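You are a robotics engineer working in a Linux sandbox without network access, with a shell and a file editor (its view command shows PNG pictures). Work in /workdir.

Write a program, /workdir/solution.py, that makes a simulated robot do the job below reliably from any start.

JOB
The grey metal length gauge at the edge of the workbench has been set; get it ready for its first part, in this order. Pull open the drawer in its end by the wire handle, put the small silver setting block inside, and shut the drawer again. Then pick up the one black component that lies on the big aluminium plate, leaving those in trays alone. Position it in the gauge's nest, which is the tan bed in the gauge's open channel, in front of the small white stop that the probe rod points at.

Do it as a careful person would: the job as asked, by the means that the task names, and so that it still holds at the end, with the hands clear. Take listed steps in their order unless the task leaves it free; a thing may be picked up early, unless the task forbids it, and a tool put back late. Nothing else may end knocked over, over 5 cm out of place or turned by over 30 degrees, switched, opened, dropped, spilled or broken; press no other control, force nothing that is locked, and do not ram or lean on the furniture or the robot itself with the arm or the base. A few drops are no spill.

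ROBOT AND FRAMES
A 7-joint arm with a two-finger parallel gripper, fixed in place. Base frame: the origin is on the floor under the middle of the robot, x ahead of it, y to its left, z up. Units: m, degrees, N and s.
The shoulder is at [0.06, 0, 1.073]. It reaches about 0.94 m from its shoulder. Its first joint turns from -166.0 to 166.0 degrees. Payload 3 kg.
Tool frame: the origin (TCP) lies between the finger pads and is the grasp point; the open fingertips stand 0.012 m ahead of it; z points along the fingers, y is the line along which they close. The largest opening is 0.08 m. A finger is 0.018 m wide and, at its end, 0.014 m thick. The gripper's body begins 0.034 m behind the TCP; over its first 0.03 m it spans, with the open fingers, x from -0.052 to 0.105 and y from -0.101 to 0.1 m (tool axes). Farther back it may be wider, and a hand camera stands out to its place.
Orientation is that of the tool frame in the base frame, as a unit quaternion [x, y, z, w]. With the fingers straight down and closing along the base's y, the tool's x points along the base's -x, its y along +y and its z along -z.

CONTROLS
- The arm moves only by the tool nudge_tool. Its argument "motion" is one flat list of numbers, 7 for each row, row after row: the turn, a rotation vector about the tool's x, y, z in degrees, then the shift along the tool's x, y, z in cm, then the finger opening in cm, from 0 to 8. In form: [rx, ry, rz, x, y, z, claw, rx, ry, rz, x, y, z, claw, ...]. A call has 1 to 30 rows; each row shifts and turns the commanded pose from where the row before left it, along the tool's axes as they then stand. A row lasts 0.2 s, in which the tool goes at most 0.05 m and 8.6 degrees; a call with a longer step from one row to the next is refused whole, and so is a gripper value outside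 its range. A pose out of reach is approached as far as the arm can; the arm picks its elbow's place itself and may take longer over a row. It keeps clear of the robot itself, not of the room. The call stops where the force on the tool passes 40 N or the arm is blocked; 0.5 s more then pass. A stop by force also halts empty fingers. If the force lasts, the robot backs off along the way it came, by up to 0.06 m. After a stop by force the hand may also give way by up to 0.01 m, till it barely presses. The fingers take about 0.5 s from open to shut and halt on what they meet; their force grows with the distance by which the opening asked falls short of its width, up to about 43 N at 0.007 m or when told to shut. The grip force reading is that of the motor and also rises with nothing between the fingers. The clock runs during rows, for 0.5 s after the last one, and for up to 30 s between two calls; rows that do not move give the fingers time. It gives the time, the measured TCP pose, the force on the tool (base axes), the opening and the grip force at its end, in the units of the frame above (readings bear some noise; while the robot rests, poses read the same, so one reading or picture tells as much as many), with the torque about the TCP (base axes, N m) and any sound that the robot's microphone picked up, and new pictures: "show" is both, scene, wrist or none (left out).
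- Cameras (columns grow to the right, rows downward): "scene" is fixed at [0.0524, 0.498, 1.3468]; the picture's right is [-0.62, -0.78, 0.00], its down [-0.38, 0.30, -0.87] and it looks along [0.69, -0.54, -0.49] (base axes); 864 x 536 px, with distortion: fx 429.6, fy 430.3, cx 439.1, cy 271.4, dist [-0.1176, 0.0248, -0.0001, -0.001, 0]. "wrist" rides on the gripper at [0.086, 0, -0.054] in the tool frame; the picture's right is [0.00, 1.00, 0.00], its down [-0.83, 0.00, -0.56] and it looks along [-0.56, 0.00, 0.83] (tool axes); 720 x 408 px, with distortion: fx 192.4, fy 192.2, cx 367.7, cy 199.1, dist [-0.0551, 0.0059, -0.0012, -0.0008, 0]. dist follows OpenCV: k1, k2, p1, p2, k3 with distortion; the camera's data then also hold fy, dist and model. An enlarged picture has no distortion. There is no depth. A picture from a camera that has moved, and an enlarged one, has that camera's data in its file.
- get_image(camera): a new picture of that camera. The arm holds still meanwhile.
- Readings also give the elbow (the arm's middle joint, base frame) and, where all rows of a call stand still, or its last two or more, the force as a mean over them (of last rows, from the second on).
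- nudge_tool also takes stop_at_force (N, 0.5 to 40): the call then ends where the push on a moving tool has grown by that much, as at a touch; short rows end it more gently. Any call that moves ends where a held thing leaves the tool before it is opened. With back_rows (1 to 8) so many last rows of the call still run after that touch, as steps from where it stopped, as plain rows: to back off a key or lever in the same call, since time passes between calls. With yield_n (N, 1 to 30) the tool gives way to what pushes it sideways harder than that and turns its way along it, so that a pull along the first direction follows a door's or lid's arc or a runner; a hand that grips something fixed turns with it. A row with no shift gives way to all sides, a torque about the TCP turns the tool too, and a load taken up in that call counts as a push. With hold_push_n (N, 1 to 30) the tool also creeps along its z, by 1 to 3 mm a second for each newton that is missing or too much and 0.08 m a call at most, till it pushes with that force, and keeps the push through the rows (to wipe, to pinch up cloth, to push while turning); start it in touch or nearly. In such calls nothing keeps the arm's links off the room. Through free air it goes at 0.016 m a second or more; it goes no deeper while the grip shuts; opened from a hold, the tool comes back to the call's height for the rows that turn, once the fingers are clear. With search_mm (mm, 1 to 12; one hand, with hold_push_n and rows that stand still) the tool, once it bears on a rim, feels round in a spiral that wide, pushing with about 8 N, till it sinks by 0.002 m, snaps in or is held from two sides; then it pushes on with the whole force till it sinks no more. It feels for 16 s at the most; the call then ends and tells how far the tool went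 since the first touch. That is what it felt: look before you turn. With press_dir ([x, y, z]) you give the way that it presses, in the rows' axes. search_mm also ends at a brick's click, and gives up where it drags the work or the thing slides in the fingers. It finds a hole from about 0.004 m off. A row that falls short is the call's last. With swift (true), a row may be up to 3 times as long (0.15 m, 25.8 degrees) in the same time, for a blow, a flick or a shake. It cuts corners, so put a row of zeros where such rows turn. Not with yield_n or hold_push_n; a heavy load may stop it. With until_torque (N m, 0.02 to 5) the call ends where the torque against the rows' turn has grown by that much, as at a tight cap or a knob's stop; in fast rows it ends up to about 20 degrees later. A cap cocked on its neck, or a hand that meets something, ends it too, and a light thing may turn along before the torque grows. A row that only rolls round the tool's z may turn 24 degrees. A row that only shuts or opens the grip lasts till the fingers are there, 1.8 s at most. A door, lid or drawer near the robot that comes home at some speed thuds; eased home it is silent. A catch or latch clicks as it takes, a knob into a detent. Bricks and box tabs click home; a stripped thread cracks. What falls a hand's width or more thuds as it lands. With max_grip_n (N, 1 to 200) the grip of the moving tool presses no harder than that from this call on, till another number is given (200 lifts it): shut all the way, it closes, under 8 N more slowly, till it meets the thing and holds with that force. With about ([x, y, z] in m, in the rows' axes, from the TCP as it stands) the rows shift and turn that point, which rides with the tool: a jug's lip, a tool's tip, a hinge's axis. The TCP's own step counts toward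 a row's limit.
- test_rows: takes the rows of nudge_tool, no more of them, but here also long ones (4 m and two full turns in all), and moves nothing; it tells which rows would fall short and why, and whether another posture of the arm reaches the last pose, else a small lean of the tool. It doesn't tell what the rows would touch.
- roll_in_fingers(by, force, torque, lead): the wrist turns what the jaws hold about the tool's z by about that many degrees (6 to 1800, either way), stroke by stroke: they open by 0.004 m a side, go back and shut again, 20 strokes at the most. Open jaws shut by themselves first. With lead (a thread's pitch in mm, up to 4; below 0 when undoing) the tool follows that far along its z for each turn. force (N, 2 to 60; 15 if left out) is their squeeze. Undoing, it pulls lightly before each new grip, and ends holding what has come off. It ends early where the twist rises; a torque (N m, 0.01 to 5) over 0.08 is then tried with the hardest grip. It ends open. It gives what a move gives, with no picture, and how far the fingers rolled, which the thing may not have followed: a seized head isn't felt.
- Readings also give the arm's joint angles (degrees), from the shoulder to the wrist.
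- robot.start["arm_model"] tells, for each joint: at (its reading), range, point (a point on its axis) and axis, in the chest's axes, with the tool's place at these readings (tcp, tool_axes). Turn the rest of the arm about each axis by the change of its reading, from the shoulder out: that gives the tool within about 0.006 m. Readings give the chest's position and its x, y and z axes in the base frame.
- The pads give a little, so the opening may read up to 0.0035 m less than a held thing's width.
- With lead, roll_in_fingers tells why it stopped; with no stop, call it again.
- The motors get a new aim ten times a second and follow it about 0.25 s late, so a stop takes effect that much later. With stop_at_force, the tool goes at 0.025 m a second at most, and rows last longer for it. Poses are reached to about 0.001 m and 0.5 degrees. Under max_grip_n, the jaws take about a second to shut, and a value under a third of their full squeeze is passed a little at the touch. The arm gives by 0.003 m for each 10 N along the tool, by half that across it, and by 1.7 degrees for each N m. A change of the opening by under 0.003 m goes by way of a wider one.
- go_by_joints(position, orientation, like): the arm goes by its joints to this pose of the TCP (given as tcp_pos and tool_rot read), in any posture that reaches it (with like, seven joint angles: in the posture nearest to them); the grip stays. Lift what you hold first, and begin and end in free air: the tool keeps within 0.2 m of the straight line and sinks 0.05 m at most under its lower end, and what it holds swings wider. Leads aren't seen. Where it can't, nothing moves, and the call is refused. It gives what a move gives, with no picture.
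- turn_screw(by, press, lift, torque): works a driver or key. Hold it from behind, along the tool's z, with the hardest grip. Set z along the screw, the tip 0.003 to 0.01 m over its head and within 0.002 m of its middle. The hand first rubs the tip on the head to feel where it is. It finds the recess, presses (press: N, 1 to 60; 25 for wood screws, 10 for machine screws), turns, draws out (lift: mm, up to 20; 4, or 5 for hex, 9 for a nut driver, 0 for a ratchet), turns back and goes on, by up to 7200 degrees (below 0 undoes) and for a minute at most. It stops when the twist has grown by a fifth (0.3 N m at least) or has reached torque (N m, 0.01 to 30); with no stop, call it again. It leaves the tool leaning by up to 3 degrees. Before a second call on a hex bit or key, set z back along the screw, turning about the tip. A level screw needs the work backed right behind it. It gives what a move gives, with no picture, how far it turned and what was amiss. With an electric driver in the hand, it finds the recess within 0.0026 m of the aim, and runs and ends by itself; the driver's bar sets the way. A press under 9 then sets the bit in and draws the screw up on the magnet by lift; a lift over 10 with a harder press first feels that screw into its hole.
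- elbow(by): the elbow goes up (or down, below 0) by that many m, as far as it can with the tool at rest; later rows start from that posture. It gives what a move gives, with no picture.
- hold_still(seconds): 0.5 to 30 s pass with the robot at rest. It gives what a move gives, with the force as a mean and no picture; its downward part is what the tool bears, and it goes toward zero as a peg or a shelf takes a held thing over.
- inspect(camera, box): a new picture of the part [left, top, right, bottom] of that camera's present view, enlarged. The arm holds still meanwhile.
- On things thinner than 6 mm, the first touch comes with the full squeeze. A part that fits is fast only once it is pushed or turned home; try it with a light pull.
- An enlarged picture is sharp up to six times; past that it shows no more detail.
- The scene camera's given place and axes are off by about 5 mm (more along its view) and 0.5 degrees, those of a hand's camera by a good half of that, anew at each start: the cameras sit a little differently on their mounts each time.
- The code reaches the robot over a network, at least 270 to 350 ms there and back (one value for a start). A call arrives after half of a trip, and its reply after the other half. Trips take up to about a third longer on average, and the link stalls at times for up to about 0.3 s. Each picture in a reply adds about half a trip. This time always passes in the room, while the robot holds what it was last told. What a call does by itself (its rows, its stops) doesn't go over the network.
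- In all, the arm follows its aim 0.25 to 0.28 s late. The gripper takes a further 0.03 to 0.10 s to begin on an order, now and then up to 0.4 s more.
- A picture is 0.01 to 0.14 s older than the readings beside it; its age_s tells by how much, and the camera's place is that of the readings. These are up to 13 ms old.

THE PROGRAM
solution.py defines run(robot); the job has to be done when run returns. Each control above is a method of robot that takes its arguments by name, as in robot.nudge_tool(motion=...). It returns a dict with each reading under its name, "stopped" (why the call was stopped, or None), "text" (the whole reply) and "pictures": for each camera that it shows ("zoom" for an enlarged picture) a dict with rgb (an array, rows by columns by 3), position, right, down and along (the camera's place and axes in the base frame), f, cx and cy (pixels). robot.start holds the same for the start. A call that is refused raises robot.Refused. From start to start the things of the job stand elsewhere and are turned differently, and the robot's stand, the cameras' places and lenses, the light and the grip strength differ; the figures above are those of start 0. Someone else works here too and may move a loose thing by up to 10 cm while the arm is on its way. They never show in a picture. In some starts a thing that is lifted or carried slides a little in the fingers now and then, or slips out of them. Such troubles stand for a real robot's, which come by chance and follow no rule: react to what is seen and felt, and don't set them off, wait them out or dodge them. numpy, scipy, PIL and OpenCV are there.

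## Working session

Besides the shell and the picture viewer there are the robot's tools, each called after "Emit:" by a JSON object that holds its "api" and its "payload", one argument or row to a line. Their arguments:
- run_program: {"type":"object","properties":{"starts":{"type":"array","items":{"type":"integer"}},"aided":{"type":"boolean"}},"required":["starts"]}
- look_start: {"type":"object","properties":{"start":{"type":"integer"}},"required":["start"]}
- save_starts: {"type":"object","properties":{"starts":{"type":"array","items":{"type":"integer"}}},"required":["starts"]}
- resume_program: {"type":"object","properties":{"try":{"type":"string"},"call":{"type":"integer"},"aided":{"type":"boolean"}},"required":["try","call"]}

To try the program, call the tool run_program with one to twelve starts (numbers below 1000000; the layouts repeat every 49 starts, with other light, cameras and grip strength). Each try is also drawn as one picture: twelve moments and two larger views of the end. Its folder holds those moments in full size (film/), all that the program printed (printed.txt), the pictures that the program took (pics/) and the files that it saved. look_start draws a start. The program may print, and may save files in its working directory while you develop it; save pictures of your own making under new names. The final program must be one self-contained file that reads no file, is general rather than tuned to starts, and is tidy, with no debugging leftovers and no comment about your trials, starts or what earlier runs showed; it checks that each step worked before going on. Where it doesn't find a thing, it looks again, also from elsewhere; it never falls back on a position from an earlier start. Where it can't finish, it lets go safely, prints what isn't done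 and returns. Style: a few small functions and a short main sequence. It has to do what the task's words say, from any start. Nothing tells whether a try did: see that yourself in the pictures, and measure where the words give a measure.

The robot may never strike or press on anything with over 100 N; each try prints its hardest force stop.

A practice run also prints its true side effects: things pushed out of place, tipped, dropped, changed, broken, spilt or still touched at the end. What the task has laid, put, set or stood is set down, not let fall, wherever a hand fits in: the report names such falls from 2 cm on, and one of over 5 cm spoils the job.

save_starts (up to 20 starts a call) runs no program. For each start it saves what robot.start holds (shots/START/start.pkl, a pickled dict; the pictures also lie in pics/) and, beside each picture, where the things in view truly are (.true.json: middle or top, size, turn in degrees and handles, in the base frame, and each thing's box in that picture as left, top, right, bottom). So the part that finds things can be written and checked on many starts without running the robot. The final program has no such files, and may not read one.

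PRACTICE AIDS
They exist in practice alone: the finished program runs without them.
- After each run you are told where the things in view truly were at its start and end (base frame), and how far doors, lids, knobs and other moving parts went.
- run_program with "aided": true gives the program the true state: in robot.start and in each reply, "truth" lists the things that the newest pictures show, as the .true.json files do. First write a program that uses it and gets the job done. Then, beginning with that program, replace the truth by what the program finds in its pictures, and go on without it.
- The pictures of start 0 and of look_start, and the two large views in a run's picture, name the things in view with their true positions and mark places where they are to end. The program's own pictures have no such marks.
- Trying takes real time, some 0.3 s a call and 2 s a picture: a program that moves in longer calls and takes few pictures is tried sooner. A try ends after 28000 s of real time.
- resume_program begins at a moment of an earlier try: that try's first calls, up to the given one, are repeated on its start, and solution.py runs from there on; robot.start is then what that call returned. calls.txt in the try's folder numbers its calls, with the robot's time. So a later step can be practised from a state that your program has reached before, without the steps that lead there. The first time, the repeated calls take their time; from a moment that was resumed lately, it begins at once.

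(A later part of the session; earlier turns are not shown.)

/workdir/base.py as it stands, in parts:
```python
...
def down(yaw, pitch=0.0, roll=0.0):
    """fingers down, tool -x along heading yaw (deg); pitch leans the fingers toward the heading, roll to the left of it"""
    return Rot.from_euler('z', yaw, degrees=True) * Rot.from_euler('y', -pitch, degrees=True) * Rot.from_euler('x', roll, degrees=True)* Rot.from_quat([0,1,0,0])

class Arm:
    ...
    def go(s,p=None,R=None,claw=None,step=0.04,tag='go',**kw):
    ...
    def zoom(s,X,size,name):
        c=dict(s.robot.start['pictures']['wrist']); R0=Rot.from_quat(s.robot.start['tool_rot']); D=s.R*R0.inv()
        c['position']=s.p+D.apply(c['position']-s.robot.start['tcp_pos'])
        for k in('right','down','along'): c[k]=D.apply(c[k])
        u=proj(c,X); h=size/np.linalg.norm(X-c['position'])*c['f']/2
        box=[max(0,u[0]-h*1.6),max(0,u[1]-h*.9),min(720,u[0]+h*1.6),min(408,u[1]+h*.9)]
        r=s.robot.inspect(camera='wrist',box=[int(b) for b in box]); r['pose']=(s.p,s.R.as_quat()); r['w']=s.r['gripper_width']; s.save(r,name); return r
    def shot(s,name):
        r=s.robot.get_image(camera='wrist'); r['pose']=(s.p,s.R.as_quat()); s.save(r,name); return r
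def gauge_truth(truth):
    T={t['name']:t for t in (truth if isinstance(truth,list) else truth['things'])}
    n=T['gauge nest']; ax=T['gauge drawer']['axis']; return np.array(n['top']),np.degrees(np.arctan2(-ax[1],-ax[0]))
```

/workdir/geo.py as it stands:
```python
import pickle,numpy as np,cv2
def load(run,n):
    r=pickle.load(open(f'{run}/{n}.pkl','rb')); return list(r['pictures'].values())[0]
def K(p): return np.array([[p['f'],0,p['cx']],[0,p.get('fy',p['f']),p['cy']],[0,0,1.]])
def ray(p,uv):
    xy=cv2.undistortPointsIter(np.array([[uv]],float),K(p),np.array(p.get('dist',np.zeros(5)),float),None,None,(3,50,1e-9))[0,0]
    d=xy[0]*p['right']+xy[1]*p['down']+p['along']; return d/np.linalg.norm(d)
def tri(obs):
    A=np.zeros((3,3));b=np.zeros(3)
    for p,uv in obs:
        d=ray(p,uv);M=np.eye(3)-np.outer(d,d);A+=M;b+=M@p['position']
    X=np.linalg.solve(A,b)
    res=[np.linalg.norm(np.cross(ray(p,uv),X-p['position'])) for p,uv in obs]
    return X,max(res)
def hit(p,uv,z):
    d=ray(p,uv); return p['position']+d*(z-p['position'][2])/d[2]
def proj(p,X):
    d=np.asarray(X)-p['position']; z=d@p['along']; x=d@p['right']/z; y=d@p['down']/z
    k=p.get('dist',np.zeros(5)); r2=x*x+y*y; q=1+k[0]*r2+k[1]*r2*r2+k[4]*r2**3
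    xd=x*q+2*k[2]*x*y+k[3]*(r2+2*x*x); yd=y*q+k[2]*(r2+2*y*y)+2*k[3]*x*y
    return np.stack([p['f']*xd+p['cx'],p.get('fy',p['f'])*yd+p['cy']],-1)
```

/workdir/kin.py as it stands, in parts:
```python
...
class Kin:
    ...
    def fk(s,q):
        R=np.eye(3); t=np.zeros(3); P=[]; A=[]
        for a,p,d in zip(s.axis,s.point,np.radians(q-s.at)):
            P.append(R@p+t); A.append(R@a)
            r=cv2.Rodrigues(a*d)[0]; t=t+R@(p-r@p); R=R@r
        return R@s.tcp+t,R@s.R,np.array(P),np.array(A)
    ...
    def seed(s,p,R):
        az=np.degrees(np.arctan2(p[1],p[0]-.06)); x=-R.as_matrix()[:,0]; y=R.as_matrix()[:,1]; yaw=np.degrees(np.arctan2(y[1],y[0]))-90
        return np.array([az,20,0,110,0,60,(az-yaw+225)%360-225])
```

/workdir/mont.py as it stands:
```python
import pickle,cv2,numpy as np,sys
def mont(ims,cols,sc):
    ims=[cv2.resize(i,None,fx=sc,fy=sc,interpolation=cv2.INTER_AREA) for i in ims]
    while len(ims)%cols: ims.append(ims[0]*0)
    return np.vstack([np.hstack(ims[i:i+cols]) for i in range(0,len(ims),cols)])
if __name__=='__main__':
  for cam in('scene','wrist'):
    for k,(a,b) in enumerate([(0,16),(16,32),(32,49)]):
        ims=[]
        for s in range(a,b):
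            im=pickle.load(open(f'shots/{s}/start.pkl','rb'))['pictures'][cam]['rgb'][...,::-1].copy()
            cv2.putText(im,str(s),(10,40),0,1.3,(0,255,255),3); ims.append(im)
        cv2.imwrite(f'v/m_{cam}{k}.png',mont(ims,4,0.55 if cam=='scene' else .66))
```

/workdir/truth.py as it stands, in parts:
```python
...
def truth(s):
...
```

Emit:
{"api": "run_program", "payload": {
  "starts": [16],
  "aided": true
}}

```text
start 16: the program ran to its end; ended at 43 s after 30 calls; force stops 0; side effects: none; picture: runs/010_start16/film.png
truly, at the start (base frame, m): gauge drawer middle [0.131, 0.504, 0.79], slid to 0.0 (shut 0.0, open 0.15); setting block middle [0.157, 0.568, 0.837], turned -117.0 degrees; gauge drawer tray top [0.131, 0.49, 0.778], turned 90.0 degrees; finished component middle [0.415, 0.727, 0.868], turned -173.0 degrees; gauge nest top [0.155, 0.7, 0.832], turned 90.0 degrees; reset button middle [0.367, 0.266, 0.837], slid to -0.0 (shut 0.0, open 0.004); finished component middle [0.288, 0.502, 0.824], turned 89.0 degrees; gauge button middle [0.367, 0.217, 0.837], slid to -0.0 (shut 0.0, open 0.004); finished component middle [0.246, 0.535, 0.824], turned 90.0 degrees; finished component middle [0.331, 0.502, 0.824], turned 91.0 degrees; finished component middle [0.289, 0.535, 0.824], turned 91.0 degrees; finished component middle [0.246, 0.535, 0.807], turned 90.0 degrees; nip button middle [0.367, 0.167, 0.837], slid to -0.0 (shut 0.0, open 0.004); finished component middle [0.374, 0.503, 0.841], turned 89.0 degrees; finished component middle [0.332, 0.535, 0.824], turned 88.0 degrees; finished component middle [0.289, 0.568, 0.824], turned 89.0 degrees
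truly, at the end (base frame, m): gauge drawer middle [0.131, 0.36, 0.79], slid to 0.1435 (shut 0.0, open 0.15); setting block middle [0.157, 0.568, 0.837], turned -117.0 degrees; gauge drawer tray top [0.131, 0.347, 0.778], turned 90.0 degrees; finished component middle [0.415, 0.727, 0.868], turned -173.0 degrees; gauge nest top [0.155, 0.7, 0.832], turned 90.0 degrees; reset button middle [0.367, 0.266, 0.837], slid to -0.0 (shut 0.0, open 0.004); finished component middle [0.288, 0.502, 0.824], turned 89.0 degrees; finished component middle [0.246, 0.535, 0.824], turned 90.0 degrees; gauge button middle [0.367, 0.217, 0.837], slid to -0.0 (shut 0.0, open 0.004); finished component middle [0.246, 0.535, 0.807], turned 90.0 degrees; finished component middle [0.289, 0.535, 0.824], turned 91.0 degrees; finished component middle [0.331, 0.502, 0.824], turned 91.0 degrees; finished component middle [0.246, 0.568, 0.807], turned 91.0 degrees; finished component middle [0.332, 0.535, 0.824], turned 88.0 degrees; finished component middle [0.289, 0.568, 0.824], turned 89.0 degrees; finished component middle [0.374, 0.503, 0.841], turned 89.0 degrees
truly, parts that move: gauge drawer slides from 0 (shut) to 150 (open) mm: 0 at the start, 0 to 145.6 on the way, 143.5 at the end; reset button slides from 0 (shut) to 4 (open) mm: -0 at the start, -0 to -0 on the way, -0 at the end; gauge button slides from 0 (shut) to 4 (open) mm: -0 at the start, -0 to -0 on the way, -0 at the end; nip button slides from 0 (shut) to 4 (open) mm: -0 at the start, -0 to -0 on the way, -0 at the end; bench power switch turns from 0 (shut) to 90 (open) degrees: 90 at the start, 90 to 90 on the way, 90 at the end
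 71   7  14 147  -4  26  88] 
touch [0.095 0.45  0.832] err [ 0.5  0.  13.4] 0.0 F [-0.4, -0.3, 0.5] w 0.0199 0.0 stopped in row 11: the force on the tool changed by as much as was asked; the commanded pose now lies on the row's line, as far along as the tool got [ 72  10  13 147  -5  24  89] 
tcp over cover 0.012400000000000078
go [0.095 0.45  0.912] err [-0.4 -1.7  0.5] 0.1 F [0.0, 0.1, -0.5] w 0.0199 0.1 None [ 70  -1  15 147   0  34  85] 
go [0.143  0.3575 0.8886] err [-1.6  0.2  1.4] 0.4 F [0.7, 0.5, -0.2] w 0.0121 0.0 None [ 27 -16  64 162 116  14 -20] 
go [0.143  0.3875 0.8367] err [-1.9  0.4 -0.3] 0.2 F [0.2, 0.1, 1.1] w 0.0121 0.2 None [-16 -26 107 155 127  24 -25] 
go [0.1449 0.3871 0.8369] err [-1.9  0.4  0.5] 0.2 F [-0.2, 0.4, 0.0] w 0.0121 0.0 None [-16 -25 107 155 126  25 -25] 
go [0.1449 0.3971 0.8196] err [-0.6  0.1 -0.4] 0.3 F [1.0, 0.1, -0.9] w 0.0121 0.1 None [-21 -31 113 153 129  29 -24] 
go [0.1449 0.3971 0.8196] err [-0.6 -0.1 -0.3] 0.3 F [-1.1, -0.4, 0.1] w 0.0071 44.3 None [-21 -31 113 153 129  29 -24] 
go [0.1449 0.3764 0.8196] err [-0.7 -0.4 -0.2] 0.3 F [0.8, 0.7, 0.5] w 0.0071 45.1 None [-18 -30 110 157 131  29 -26] 
go [0.1449 0.3557 0.8196] err [-0.7 -0.3 -0.2] 0.3 F [-0.6, -0.5, 0.2] w 0.0071 45.3 None [-15 -28 107 160 133  29 -29] 
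go [0.1449 0.335  0.8196] err [-0.7  0.5 -0.2] 0.3 F [-1.3, 0.2, -0.3] w 0.0071 44.7 None [-12 -26 103 163 134  29 -32] 
go [0.1449 0.3143 0.8196] err [-0.6  0.6 -0.1] 0.3 F [-0.9, -0.1, 1.0] w 0.0071 45.1 None [ -7 -25  99 166 136  30 -34] 
go [0.1449 0.2936 0.8196] err [-0.6  1.2 -0.4] 0.3 F [-4.0, 1.1, 6.1] w 0.0071 44.4 None [ -3 -25  94 169 137  30 -36] 
go [0.1449 0.2729 0.8196] err [-0.7  0.1 -0.3] 0.4 F [2.5, 2.0, 3.9] w 0.0071 45.2 None [  3 -25  89 172 138  32 -38] 
go [0.1449 0.2522 0.8196] err [-0.7  0.7 -0.4] 0.4 F [-3.1, -0.8, 17.5] w 0.0071 44.9 None [ 10 -17  77 174 142  27 -50] 
[0.1456]
go [0.1449 0.2522 0.8196] err [-0.7  0.3 -0.4] 0.5 F [0.2, 0.2, 0.5] w 0.0122 0.0 None [ 10 -17  77 174 142  26 -49] 
go [0.1449 0.2322 0.8542] err [-0.6  3.1 -8.2] 0.0 F [-0.5, 0.0, -0.8] w 0.0122 0.0 None [ 86 -14 -12 174 148  10 -74] 
go [0.131 0.37  0.932] err [  6.  -58.  -37.3] 13.3 F [-0.4, 0.0, 1.3] w 0.0795 0.0 None [164 -17 -78 151 139 -24 -59] 
go [0.131 0.42  0.932] err [   7.1 -104.8  -33.7] 87.0 F [-0.1, -0.3, -0.4] w 0.0795 0.0 None [163  -9 -84 147 163 -22 -91] 
go [0.131 0.36  0.892] err [  6.6 -44.6   7.4] 85.3 F [-0.3, -0.3, -0.6] w 0.0795 0.2 None [164 -10 -84 146 163 -23 -91]
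```

View /workdir/runs/010_start16/film.png

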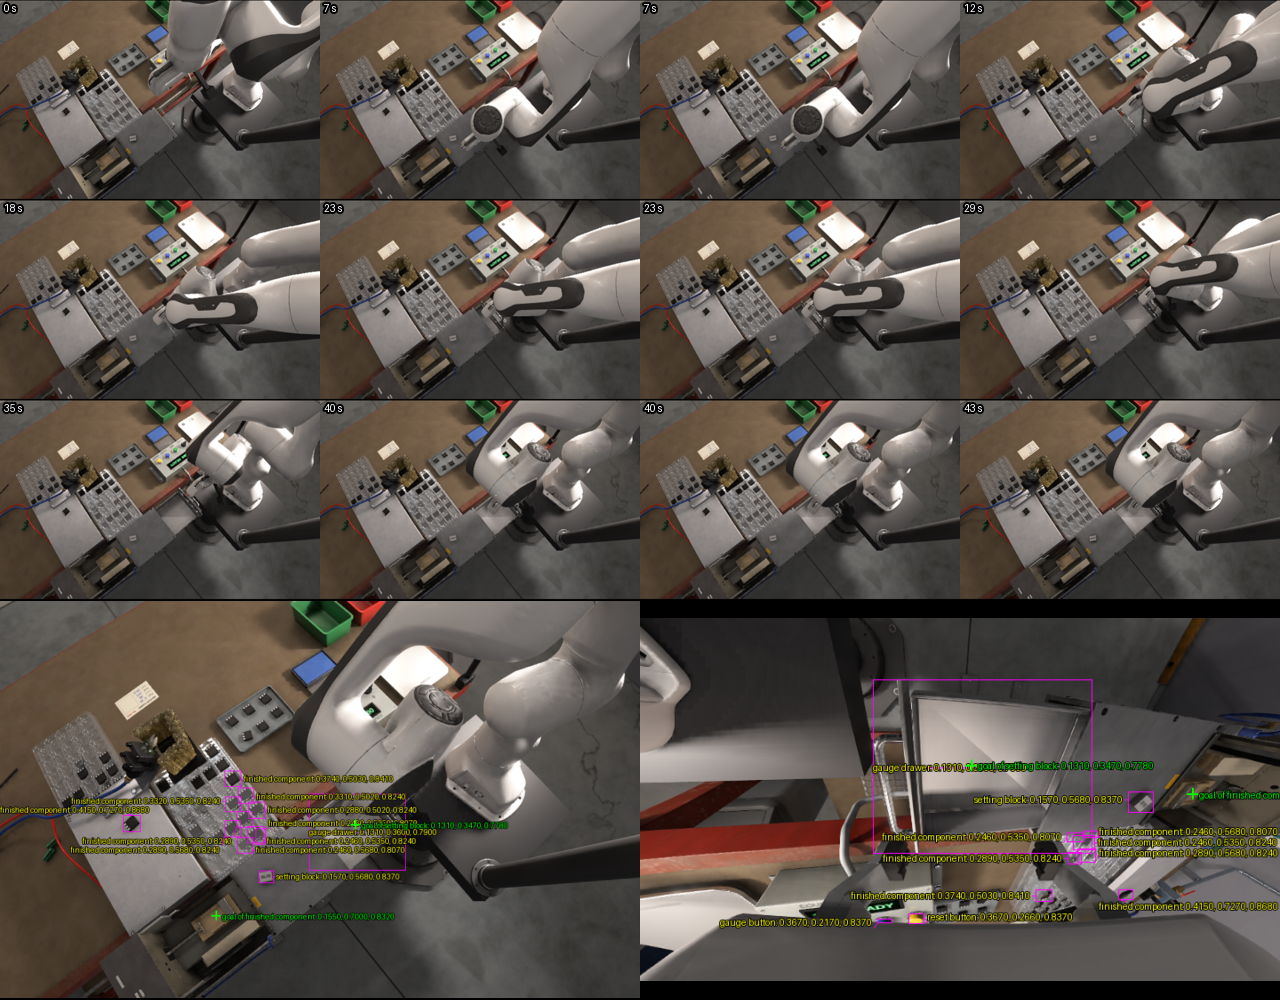

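```bash
cd /workdir; cat > show.py <<'E'
import sys,glob
from geo import *
from mont import mont
def M(run,names,out='v/a.png',cols=2,sc=1):
    ims=[]
    for n in names:
        im=load(run,n)['rgb'][...,::-1]; o=np.zeros((420,720,3),'u1'); h,w=im.shape[:2]; o[:min(h,420),:w]=im[:420,:720]
        cv2.putText(o,n,(5,415),0,.6,(0,255,0),1); ims.append(o)
    cv2.imwrite(out,mont(ims,cols,sc))
if __name__=='__main__': M(glob.glob('runs/'+sys.argv[1]+'*')[0],sys.argv[2:])
E
python3 show.py 010 z0 z2 e0 z3
```

```text
(no output)
```

View /workdir/v/a.png

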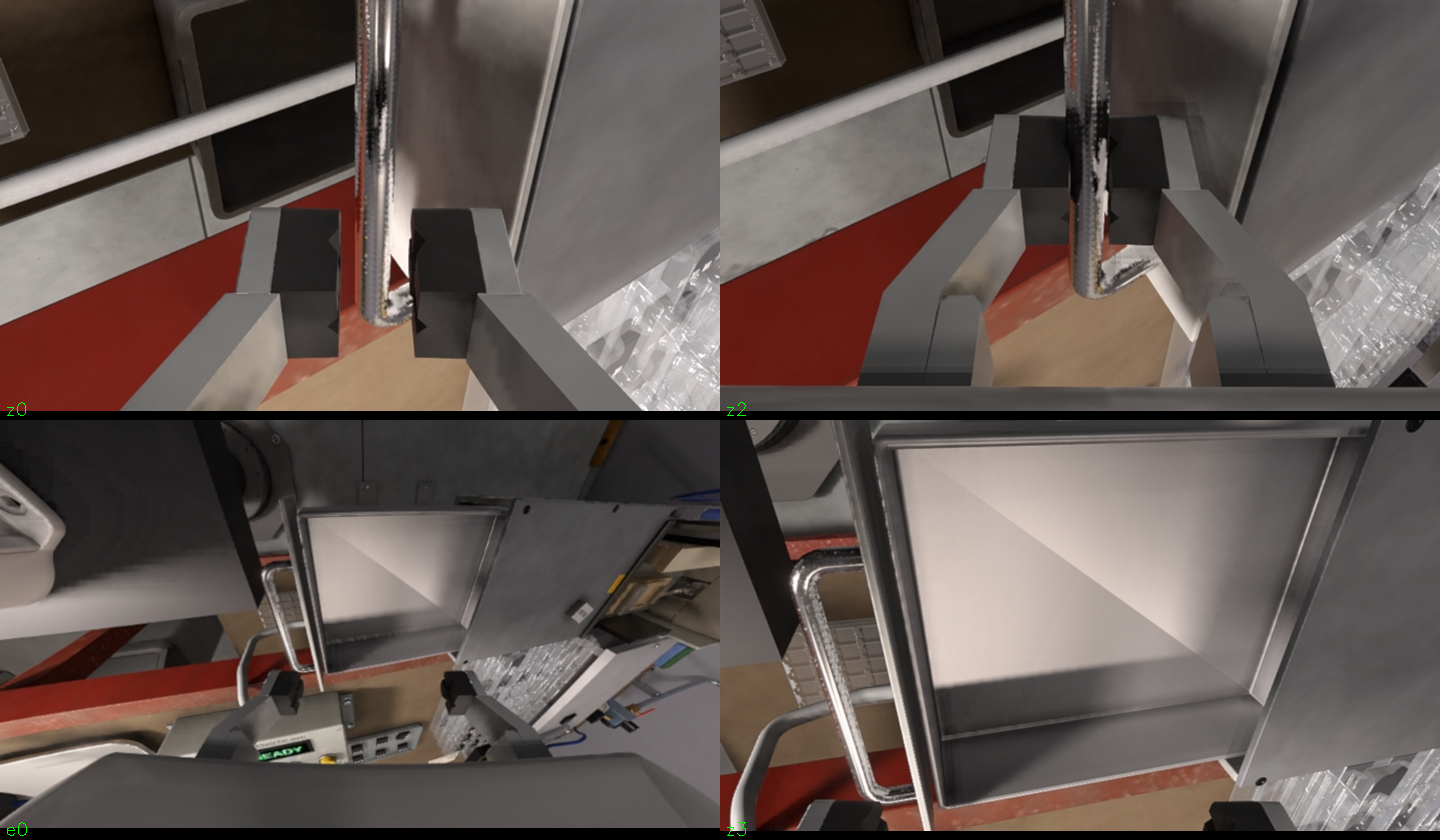

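```bash
cd /workdir; cat > reach2.py <<'E'
from kin import *; from truth import *; from base import down
from scipy.optimize import least_squares
np.set_printoptions(linewidth=200)
def ik0(K,p,R,q0,j3=0):
    M=R.as_matrix()
    def f(q):
        x,m,_,_=K.fk(q); return np.r_[x-p,.2*cv2.Rodrigues(M@m.T)[0].ravel(),(q[2]-j3)*1e-3]
    s=least_squares(f,q0,method='lm'); return s.x,np.linalg.norm(s.fun)
def stands():
    seen=set()
    for s in range(49):
        T=truth(s); d=pickle.load(open(f'shots/{s}/start.pkl','rb')); K=Kin(d)
        ax=np.array(T['gauge drawer']['axis']); yaw=np.degrees(np.arctan2(-ax[1],-ax[0])); N=np.array(T['gauge nest']['top']); G=Rot.from_euler('z',yaw,degrees=True)
        sh=G.inv().apply([.06,0,0]-N); key=tuple(np.round(sh[:2],2))
        if key in seen: continue
        seen.add(key); yield s,K,N,G,yaw,sh
if __name__=='__main__':
  for s,K,N,G,yaw,sh in stands():
    if s not in(0,16,18,26,32,14,21,17,44,40): continue
    print(s,np.round(sh[:2],2))
    for phi in(0,15,30,40):
        R=down(yaw-90,0,30)*Rot.from_euler('y',phi,degrees=True); out=f'  phi {phi:3d} z{np.round(G.inv().apply(R.apply([0,0,1])),2)}'
        q=None
        for x in(-.3,-.37,-.44):
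            p=N+G.apply([x,.012,-.013])
            if q is None: q=K.seed(p,R); q[4]=70; q[5]=40; q[6]-=70
            q,e=ik0(K,p,R,q)
            ends=[p+R.apply([0,y,z]) for y in(-.1,.1) for z in(-.04,-.12)]
            out+=f' | {np.round(q).astype(int)}'+('!' if e>1e-3 else '')
        print(out,f'rh {min(np.linalg.norm(x[:2]-[.06,0]) for x in ends):.2f}')
E
python3 reach2.py
```

```text
0 [-0.69  0.26]
  phi   0 z[ 0.5   0.   -0.87] | [-28  16   0 142 110  14 -45] | [-34  10   0 151 112  18 -53] | [-43   4   0 160 108  21 -59] rh 0.26
  phi  15 z[ 0.48  0.26 -0.84] | [-35  15   0 143  81  30 -25] | [-42  10   0 152  80  31 -31] | [-51   5   0 159  76  34 -37] rh 0.29
  phi  30 z[ 0.43  0.5  -0.75] | [-42  19   0 138  65  47 -17] | [-49  14   0 146  62  48 -22] | [-58  10   0 153  57  49 -27] rh 0.30
  phi  40 z[ 0.38  0.64 -0.66] | [-46  23   0 133  58  58 -14] | [-53  19   0 140  54  59 -19] | [-61  15   0 147  49  59 -23] rh 0.31
14 [-0.75  0.14]
  phi   0 z[ 0.5   0.   -0.87] | [ 79  18   0 137 132   7 -51] | [ 75  11   0 148 138  11 -62] | [ 70   4   0 159 140  15 -68] rh 0.21
  phi  15 z[ 0.48  0.26 -0.84] | [ 74  16   0 142  98  23 -24] | [ 70   9   0 152 102  25 -32] | [ 64   3   0 162 102  27 -38] rh 0.23
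  phi  30 z[ 0.43  0.5  -0.75] | [ 66  18   0 140  81  40 -15] | [ 61  12   0 150  81  41 -22] | [ 54   6   0 160  79  42 -27] rh 0.26
  phi  40 z[ 0.38  0.64 -0.66] | [ 61  21   0 137  73  52 -13] | [ 56  15   0 147  72  52 -19] | [ 49  10   0 156  68  52 -24] rh 0.26
16 [-0.7   0.09]
  phi   0 z[ 0.5   0.   -0.87] | [ 82  13   0 145 152   8 -69] | [ 79   5   0 157 154  13 -75] | [ 75  -3   0 169 153  17 -77] rh 0.14
  phi  15 z[ 0.48  0.26 -0.84] | [ 79  10   0 151 111  22 -33] | [ 75   3   0 162 114  24 -40] | [ 70  -5   0 172 113  27 -45] rh 0.16
  phi  30 z[ 0.43  0.5  -0.75] | [ 70  11   0 151  90  38 -22] | [ 65   5   0 161  90  39 -28] | [ 58  -2   0 171  86  41 -32] rh 0.19
  phi  40 z[ 0.38  0.64 -0.66] | [ 64  15   0 148  80  49 -19] | [ 59   9   0 158  78  50 -24] | [ 51   3   0 167  73  51 -29] rh 0.19
17 [-0.49  0.46]
  phi   0 z[ 0.5   0.   -0.87] | [ 65  19   0 138  68  31 -42] | [ 56  17   0 140  63  34 -46] | [ 46  16   0 141  57  37 -49] rh 0.45
  phi  15 z[ 0.48  0.26 -0.84] | [ 60  22   0 131  47  46 -28] | [ 52  21   0 133  43  49 -32] | [ 43  21   0 133  37  51 -36] rh 0.46
  phi  30 z[ 0.43  0.5  -0.75] | [ 58  29   0 120  36  64 -21] | [ 50  28   0 122  32  66 -25] | [ 43  27   0 121  26  68 -29] rh 0.47
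  phi  40 z[ 0.38  0.64 -0.66] | [ 57  34   0 111  32  76 -19] | [ 50  33   0 113  27  78 -23] | [ 43  33   0 113  21  79 -26] rh 0.48
18 [-0.56  0.21]
  phi   0 z[ 0.5  -0.   -0.87] | [  9   2   0 163 119  20 -63] | [ -2  -4   0 171 111  23 -65] | [-18 -10   0 178  96  27 -67] rh 0.20
  phi  15 z[ 0.48  0.26 -0.84] | [  1   2   0 163  85  32 -38] | [-11  -3   0 170  77  34 -43] | [-27  -6   0 175  64  37 -46] rh 0.21
  phi  30 z[ 0.43  0.5  -0.75] | [ -7   7   0 158  64  46 -28] | [-18   3   0 164  55  48 -32] | [-32   1   0 167  44  50 -36] rh 0.22
  phi  40 z[ 0.38  0.64 -0.66] | [-11  12   0 152  54  57 -25] | [-21   8   0 158  46  57 -29] | [-34   6   0 161  36  58 -32] rh 0.23
21 [-0.74  0.36]
  phi   0 z[ 0.5   0.   -0.87] | [-36  25   0 128  85  17 -27] | [-41  20   0 137  89  19 -36] | [-48  15   0 144  90  22 -44] rh 0.38
  phi  15 z[ 0.48  0.26 -0.84] | [-42  26   0 126  66  35 -14] | [-48  21   0 134  66  36 -21] | [-55  16   0 141  64  37 -27] rh 0.40
  phi  30 z[ 0.43  0.5  -0.75] | [-48  31   0 118  55  53  -9] | [-53  26   0 126  53  53 -14] | [-60  22   0 133  50  54 -19] rh 0.41
  phi  40 z[ 0.38  0.64 -0.66] | [-50  35   0 111  51  66  -7] | [-56  30   0 119  48  66 -12] | [-62  26   0 126  44  66 -17] rh 0.42
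26 [-0.51  0.26]
  phi   0 z[ 0.5  -0.   -0.87] | [ -6   1   0 164 103  23 -60] | [-19  -3   0 170  92  27 -63] | [   -36     -5      0    173     77     30 -10865] rh 0.25
  phi  15 z[ 0.48  0.26 -0.84] | [-13   3   0 162  71  35 -39] | [-26   0   0 166  62  38 -43] | [-41  -1   0 168  50  41 -46] rh 0.26
  phi  30 z[ 0.43  0.5  -0.75] | [-20   9   0 155  52  50 -29] | [-31   6   0 158  43  52 -33] | [-44   5   0 159  33  54 -36] rh 0.27
  phi  40 z[ 0.38  0.64 -0.66] | [-22  14   0 149  44  60 -26] | [-33  12   0 152  36  61 -29] | [-44  11   0 153  26  63 -32] rh 0.28
32 [-0.65  0.14]
  phi   0 z[ 0.5   0.   -0.87] | [ 73   8   0 153 139  13 -65] | [ 68   1   0 164 139  17 -69] | [ 60  -7   0 174 133  20 -71] rh 0.15
  phi  15 z[ 0.48  0.26 -0.84] | [ 68   7   0 157 102  26 -35] | [ 61   0   0 166 101  28 -41] | [ 51  -7   0 176  95  30 -45] rh 0.18
  phi  30 z[ 0.43  0.5  -0.75] | [ 58   9   0 155  80  41 -24] | [ 51   3   0 163  77  43 -29] | [ 40  -2   0 171  69  44 -34] rh 0.19
  phi  40 z[ 0.38  0.64 -0.66] | [ 53  13   0 151  71  52 -21] | [ 45   8   0 159  66  53 -26] | [ 35   4   0 166  58  53 -30] rh 0.19
40 [-0.6   0.19]
  phi   0 z[ 0.5   0.   -0.87] | [ 62   5   0 158 126  17 -62] | [ 53  -2   0 168 121  21 -66] | [ 40  -8   0 176 110  24 -67] rh 0.18
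  phi  15 z[ 0.48  0.26 -0.84] | [ 54   4   0 160  91  29 -36] | [ 45  -1   0 168  86  32 -41] | [ 31  -6   0 175  75  34 -45] rh 0.20
  phi  30 z[ 0.43  0.5  -0.75] | [ 46   8   0 156  70  45 -26] | [ 36   4   0 163  63  46 -31] | [ 23   0   0 168  54  48 -34] rh 0.21
  phi  40 z[ 0.38  0.64 -0.66] | [ 41  13   0 151  60  55 -23] | [ 32   9   0 157  54  56 -27] | [ 20   6   0 162  44  57 -31] rh 0.22
44 [-0.14  0.41]
  phi   0 z[ 0.5   0.   -0.87] | [ 16  17   0 138  37  47 -60] | [  9  21   0 131  31  51 -61] | [  2  27   0 121  26  57 -62] rh 0.46
  phi  15 z[ 0.48  0.26 -0.84] | [ 17  22   0 130  21  59 -48] | [ 10  26   0 122  16  63 -50] | [  4  31   0 112  12  68 -52] rh 0.47
  phi  30 z[ 0.43  0.5  -0.75] | [ 19  28   0 120  10  73 -41] | [ 13  32   0 112   6  77 -44] | [  7  38   0 102   2  82 -47] rh 0.48
  phi  40 z[ 0.38  0.64 -0.66] | [ 21  33   0 113   5  82 -38] | [ 15  37   0 105   1  86 -41] | [ 10  43   0  95  -3  91 -45] rh 0.48
```

```bash
cd /workdir; cat > ex6.py <<'E'
def run(robot):
    a=Arm(robot)
    N,yaw=gauge_truth(robot.start['truth'])
    G=Rot.from_euler('z',yaw,degrees=True)
    W=lambda x,y,z: N+G.apply([x,y,z])
    k=0
    def view(x,y,z,dy,pit,targets):
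        nonlocal k
        a.go(W(x,y,z),down(yaw+dy,pit)); a.r=robot.hold_still(seconds=.5)
        a.shot(f'e{k}')
        for i,(t,s) in enumerate(targets): a.zoom(W(*t),s,f'z{k}_{i}')
        k+=1
    nip=((-.05,-.32,.07),.22); cmp=((.054,-.268,.036),.05); tow=((.11,-.03,.05),.15); con=((-.46,-.05,-.04),.2)
    a.go(W(-.15,0.05,.25),down(yaw))
    view(-.35,0.0,.16,-90,0,[con])
    view(-.40,-.1,.16,-90,0,[con])
    view(-.25,-.1,.16,-30,0,[con])
    view(0,-.05,.2,-90,0,[nip,cmp,tow])
    view(.02,-.2,.22,-90,0,[nip,cmp])
    view(0,-.2,.22,0,0,[nip,cmp,tow])
    view(.06,-.18,.16,-40,0,[nip,cmp,tow])
E
cat base.py geo.py ex6.py > solution.py
```

```text
(no output)
```

Emit:
{"api": "run_program", "payload": {
  "starts": [26],
  "aided": true
}}

```text
start 26: the program crashed; ended at 16 s after 13 calls; force stops 0; side effects: none; picture: runs/011_start26/film.png
truly, at the start (base frame, m): gauge drawer middle [0.449, 0.051, 0.79], slid to 0.0 (shut 0.0, open 0.15); setting block middle [0.448, 0.044, 0.837], turned 103.0 degrees; gauge drawer tray top [0.439, 0.042, 0.778], turned 45.0 degrees; finished component middle [0.822, 0.03, 0.868], turned 79.0 degrees; gauge nest top [0.605, 0.173, 0.832], turned 45.0 degrees; steel rod middle [0.535, 0.131, 0.836], turned 45.0 degrees; thin air tube middle [0.528, 0.252, 0.821]; gauge probe middle [0.662, 0.231, 0.836], slid to -0.0 (shut 0.0, open 0.036); long nylon shim middle [0.736, 0.3, 0.902], turned 45.0 degrees; finished component middle [0.552, -0.007, 0.824], turned 45.0 degrees; finished component middle [0.629, 0.009, 0.824], turned 45.0 degrees; finished component middle [0.575, 0.016, 0.807], turned 46.0 degrees; finished component middle [0.606, -0.015, 0.824], turned 44.0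 degrees; finished component middle [0.552, -0.008, 0.807], turned 45.0 degrees; finished component middle [0.582, -0.038, 0.824], turned 46.0 degrees; finished component middle [0.652, 0.032, 0.807], turned 44.0 degrees
truly, at the end (base frame, m): gauge drawer middle [0.449, 0.051, 0.79], slid to 0.0 (shut 0.0, open 0.15); setting block middle [0.448, 0.044, 0.837], turned 103.0 degrees; finished component middle [0.822, 0.03, 0.868], turned 79.0 degrees; gauge nest top [0.605, 0.173, 0.832], turned 45.0 degrees; finished component middle [0.559, -0.061, 0.824], turned 44.0 degrees; finished component middle [0.552, -0.007, 0.824], turned 45.0 degrees; finished component middle [0.582, -0.038, 0.824], turned 46.0 degrees; finished component middle [0.589, -0.092, 0.824], turned 46.0 degrees; finished component middle [0.62, -0.121, 0.841], turned 44.0 degrees; finished component middle [0.613, -0.068, 0.824], turned 43.0 degrees; finished component middle [0.552, -0.008, 0.807], turned 45.0 degrees; finished component middle [0.606, -0.015, 0.824], turned 44.0 degrees; blister tray middle [0.651, -0.059, 0.839], turned 45.0 degrees; finished component middle [0.575, 0.016, 0.807], turned 46.0 degrees; finished component middle [0.651, -0.152, 0.841], turned 45.0 degrees; finished component middle [0.629, 0.009, 0.824], turned 45.0 degrees
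truly, parts that move: gauge drawer slides from 0 (shut) to 150 (open) mm: 0 at the start, 0 to 0 on the way, 0 at the end; gauge probe slides from 0 (shut) to 36 (open) mm: -0 at the start, -0 to -0 on the way, -0 at the end; reset button slides from 0 (shut) to 4 (open) mm: -0 at the start, -0 to -0 on the way, -0 at the end; gauge button slides from 0 (shut) to 4 (open) mm: -0 at the start, -0 to -0 on the way, -0 at the end; nip button slides from 0 (shut) to 4 (open) mm: -0 at the start, -0 to -0 on the way, -0 at the end; bench power switch turns from 0 (shut) to 90 (open) degrees: 90 at the start, 90 to 90 on the way, 90 at the end
go [0.4636 0.1023 1.082 ] err [-0.5  0.8  0.2] 0.2 F [0.5, 0.0, -0.7] w 0.08 0.2 None [ 21 -24  -6 141  -3  62 -29] 
go [ 0.3575 -0.0745  0.992 ] err [ 0.2 -0.5  0.2] 0.2 F [0.7, 0.5, 0.0] w 0.08 0.1 None [-11 -39  -4 167  -3  52  33] 
go [ 0.3929 -0.1806  0.992 ] err [-0.7 -0.6 -0.9] 0.0 F [0.7, 0.0, -0.6] w 0.08 0.2 None [-16 -24 -13 156  -7  48  22] 
go [ 0.4989 -0.0745  0.992 ] err [-0.3  1.1  1.2] 0.2 F [0.9, -0.2, -0.4] w 0.08 0.1 None [  2 -12 -12 144  -3  48 -22] 
Traceback (most recent call last):
  File "solution.py", line 89, in run
    view(-.25,-.1,.16,-30,0,[con])
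    ~~~~^^^^^^^^^^^^^^^^^^^^^^^^^^
  File "solution.py", line 83, in view
    for i,(t,s) in enumerate(targets): a.zoom(W(*t),s,f'z{k}_{i}')
                                       ~~~~~~^^^^^^^^^^^^^^^^^^^^^
  File "solution.py", line 46, in zoom
    r=s.robot.inspect(camera='wrist',box=[int(b) for b in box]); r['pose']=(s.p,s.R.as_quat()); r['w']=s.r['gripper_width']; s.save(r,name); return r
Refused: -29 is not a number from 0 to 408
```

```bash
cd /workdir; python3 show.py 011 z3_0 z4_0 z5_0 z6_0 z0_0 z1_0 z5_2 z6_2; cp v/a.png v/b.png;  python3 show.py 011 z4_1 z6_1
```

```text
Traceback (most recent call last):
  File "/workdir/show.py", line 10, in <module>
    if __name__=='__main__': M(glob.glob('runs/'+sys.argv[1]+'*')[0],sys.argv[2:])
                             ~^^^^^^^^^^^^^^^^^^^^^^^^^^^^^^^^^^^^^^^^^^^^^^^^^^^^
  File "/workdir/show.py", line 7, in M
    im=load(run,n)['rgb'][...,::-1]; o=np.zeros((420,720,3),'u1'); h,w=im.shape[:2]; o[:min(h,420),:w]=im[:420,:720]
       ~~~~^^^^^^^
  File "/workdir/geo.py", line 3, in load
    r=pickle.load(open(f'{run}/{n}.pkl','rb')); return list(r['pictures'].values())[0]
                  ~~~~^^^^^^^^^^^^^^^^^^^^^^^
FileNotFoundError: [Errno 2] No such file or directory: 'runs/011_start26/z3_0.pkl'
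Traceback (most recent call last):
  File "/workdir/show.py", line 10, in <module>
    if __name__=='__main__': M(glob.glob('runs/'+sys.argv[1]+'*')[0],sys.argv[2:])
                             ~^^^^^^^^^^^^^^^^^^^^^^^^^^^^^^^^^^^^^^^^^^^^^^^^^^^^
  File "/workdir/show.py", line 7, in M
    im=load(run,n)['rgb'][...,::-1]; o=np.zeros((420,720,3),'u1'); h,w=im.shape[:2]; o[:min(h,420),:w]=im[:420,:720]
       ~~~~^^^^^^^
  File "/workdir/geo.py", line 3, in load
    r=pickle.load(open(f'{run}/{n}.pkl','rb')); return list(r['pictures'].values())[0]
                  ~~~~^^^^^^^^^^^^^^^^^^^^^^^
FileNotFoundError: [Errno 2] No such file or directory: 'runs/011_start26/z4_1.pkl'
```

View /workdir/v/b.png

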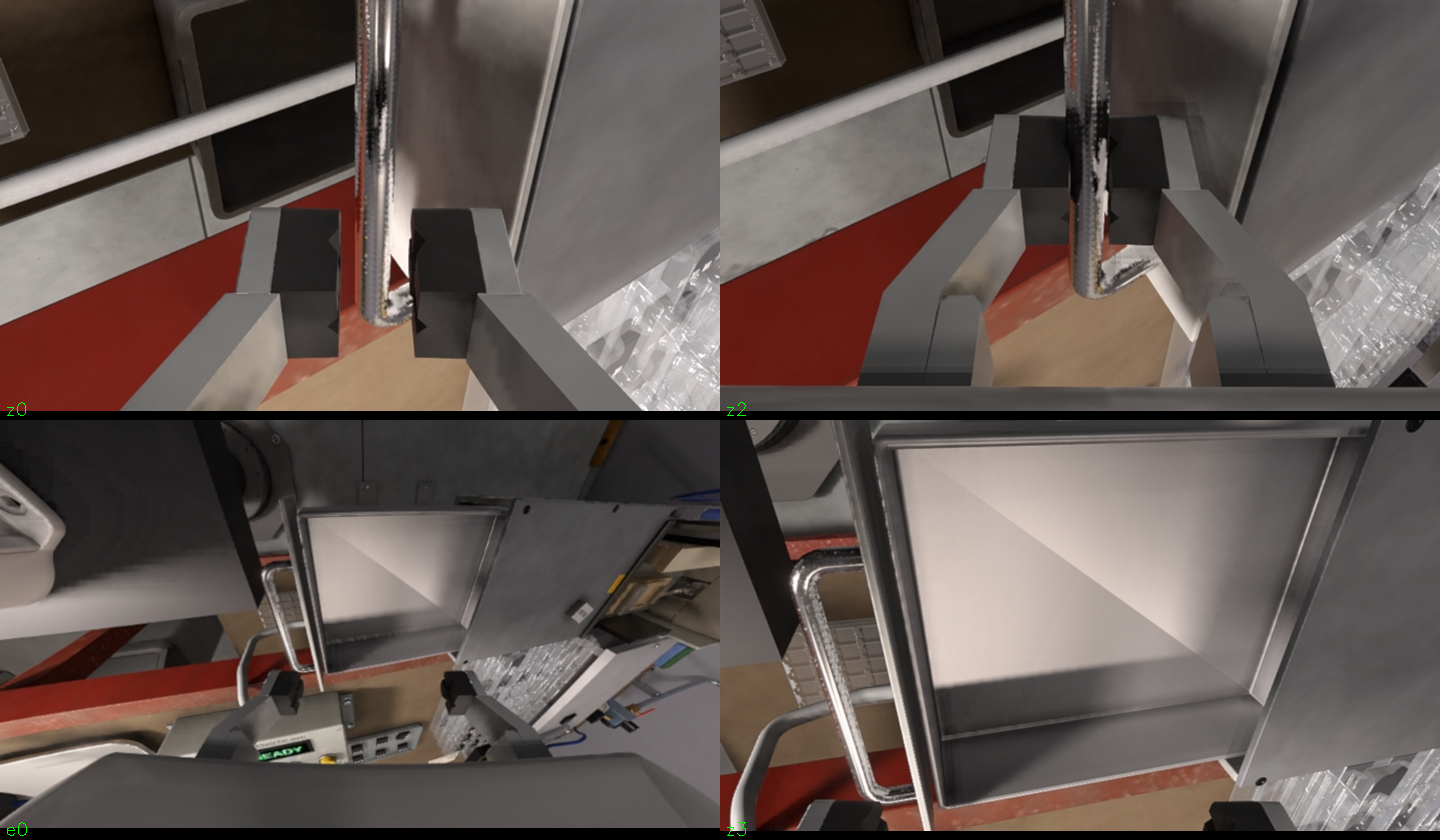

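View /workdir/v/a.png

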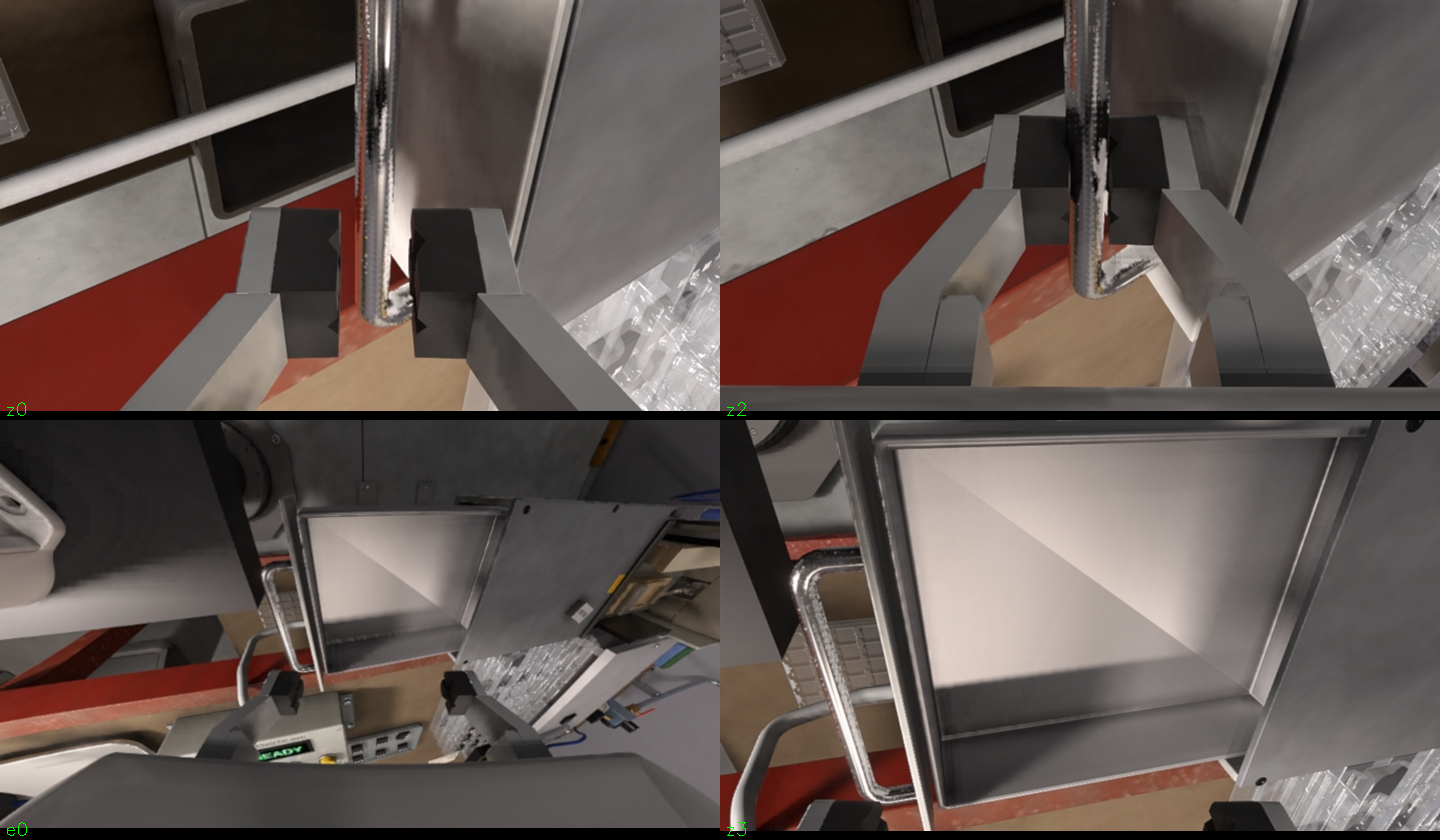

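```bash
cd /workdir; sed -i 's/view(-.25,-.1,.16,-30,0,\[con\])/k+=1/' ex6.py; cat base.py geo.py ex6.py > solution.py
```

```text
(no output)
```

Emit:
{"api": "run_program", "payload": {
  "starts": [26],
  "aided": true
}}

```text
start 26: the program ran to its end; ended at 37 s after 32 calls; force stops 0; side effects: none; picture: runs/012_start26/film.png
truly, at the start (base frame, m): gauge drawer middle [0.449, 0.051, 0.79], slid to 0.0 (shut 0.0, open 0.15); setting block middle [0.448, 0.044, 0.837], turned 103.0 degrees; gauge drawer tray top [0.439, 0.042, 0.778], turned 45.0 degrees; finished component middle [0.822, 0.03, 0.868], turned 79.0 degrees; gauge nest top [0.605, 0.173, 0.832], turned 45.0 degrees; steel rod middle [0.535, 0.131, 0.836], turned 45.0 degrees; thin air tube middle [0.528, 0.252, 0.821]; gauge probe middle [0.662, 0.231, 0.836], slid to -0.0 (shut 0.0, open 0.036); long nylon shim middle [0.736, 0.3, 0.902], turned 45.0 degrees; finished component middle [0.552, -0.007, 0.824], turned 45.0 degrees; finished component middle [0.629, 0.009, 0.824], turned 45.0 degrees; finished component middle [0.575, 0.016, 0.807], turned 46.0 degrees; finished component middle [0.606, -0.015, 0.824], turned 44.0 degrees; finished component middle [0.552, -0.008, 0.807], turned 45.0 degrees; finished component middle [0.582, -0.038, 0.824], turned 46.0 degrees; finished component middle [0.652, 0.032, 0.807], turned 44.0 degrees
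truly, at the end (base frame, m): gauge drawer middle [0.449, 0.051, 0.79], slid to 0.0 (shut 0.0, open 0.15); setting block middle [0.448, 0.044, 0.837], turned 103.0 degrees; finished component middle [0.822, 0.03, 0.868], turned 79.0 degrees; gauge nest top [0.605, 0.173, 0.832], turned 45.0 degrees; finished component middle [0.683, 0.001, 0.824], turned 46.0 degrees; second far bristle tips middle [0.728, -0.118, 0.928], slid to -0.0 (shut 0.0, open 0.028); finished component middle [0.713, -0.028, 0.807], turned 46.0 degrees; finished component middle [0.652, 0.032, 0.807], turned 44.0 degrees; finished component middle [0.774, -0.088, 0.841], turned 44.0 degrees; second far bristle tuft middle [0.728, -0.118, 0.895], turned to -0.0 degrees (shut 0.0, open 50.0); far nipper jaw middle [0.753, -0.142, 0.951], turned to 7.0 degrees (shut 0.0, open 7.0); long nylon shim middle [0.736, 0.3, 0.902], turned 45.0 degrees; finished component middle [0.629, 0.009, 0.824], turned 45.0 degrees; gauge probe middle [0.662, 0.231, 0.836], slid to -0.0 (shut 0.0, open 0.036); near nipper jaw middle [0.76, -0.15, 0.951], turned to 7.0 degrees (shut 0.0, open 7.0); finished component middle [0.713, -0.029, 0.79], turned 44.0 degrees
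truly, parts that move: gauge drawer slides from 0 (shut) to 150 (open) mm: 0 at the start, 0 to 0 on the way, 0 at the end; gauge probe slides from 0 (shut) to 36 (open) mm: -0 at the start, -0 to -0 on the way, -0 at the end; reset button slides from 0 (shut) to 4 (open) mm: -0 at the start, -0 to -0 on the way, -0 at the end; gauge button slides from 0 (shut) to 4 (open) mm: -0 at the start, -0 to -0 on the way, -0 at the end; nip button slides from 0 (shut) to 4 (open) mm: -0 at the start, -0 to -0 on the way, -0 at the end; bench power switch turns from 0 (shut) to 90 (open) degrees: 90 at the start, 90 to 90 on the way, 90 at the end; second far bristle tips slides from 0 (shut) to 28 (open) mm: -0 at the start, -0 to -0 on the way, -0 at the end; far nipper jaw turns from 0 (shut) to 7 (open) degrees: 7 at the start, 7 to 7 on the way, 7 at the end
go [0.4636 0.1023 1.082 ] err [-0.5  0.8  0.2] 0.2 F [0.5, 0.0, -0.7] w 0.08 0.2 None [ 21 -24  -6 141  -3  62 -29] 
go [ 0.3575 -0.0745  0.992 ] err [ 0.2 -0.5  0.2] 0.2 F [0.7, 0.5, 0.0] w 0.08 0.1 None [-11 -39  -4 167  -3  52  33] 
go [ 0.3929 -0.1806  0.992 ] err [-0.6 -0.6 -1.7] 0.0 F [0.7, 0.0, -0.6] w 0.08 0.2 None [-16 -24 -13 156  -7  48  22] 
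go [0.6404 0.1376 1.032 ] err [0.2 0.5 0.7] 0.2 F [0.7, -0.1, -0.4] w 0.08 0.1 None [  4  10  10 111  -2  59  60] 
go [0.7606 0.0457 1.052 ] err [-1.1  0.6 -1.1] 0.2 F [-1.3, 0.0, -0.1] w 0.08 0.2 None [-1 29  6 81 -3 70 51] 
go [0.7464 0.0316 1.052 ] err [-0.1  0.3 -0.4] 0.1 F [-0.5, -0.3, 0.4] w 0.08 0.1 None [-12  27  18  86  -9  69 -37] 
go [0.7747 0.0881 0.992 ] err [ 0.5 -0.9  1.3] 0.1 F [-0.1, -0.9, -0.2] w 0.08 0.1 None [-2 36 12 79 -7 66  6]
```

```bash
cd /workdir; python3 show.py 012 z3_0 z4_0 z5_0 z6_0 z0_0 z1_0 z5_2 z6_2 z4_1 z6_1
```

```text
(no output)
```

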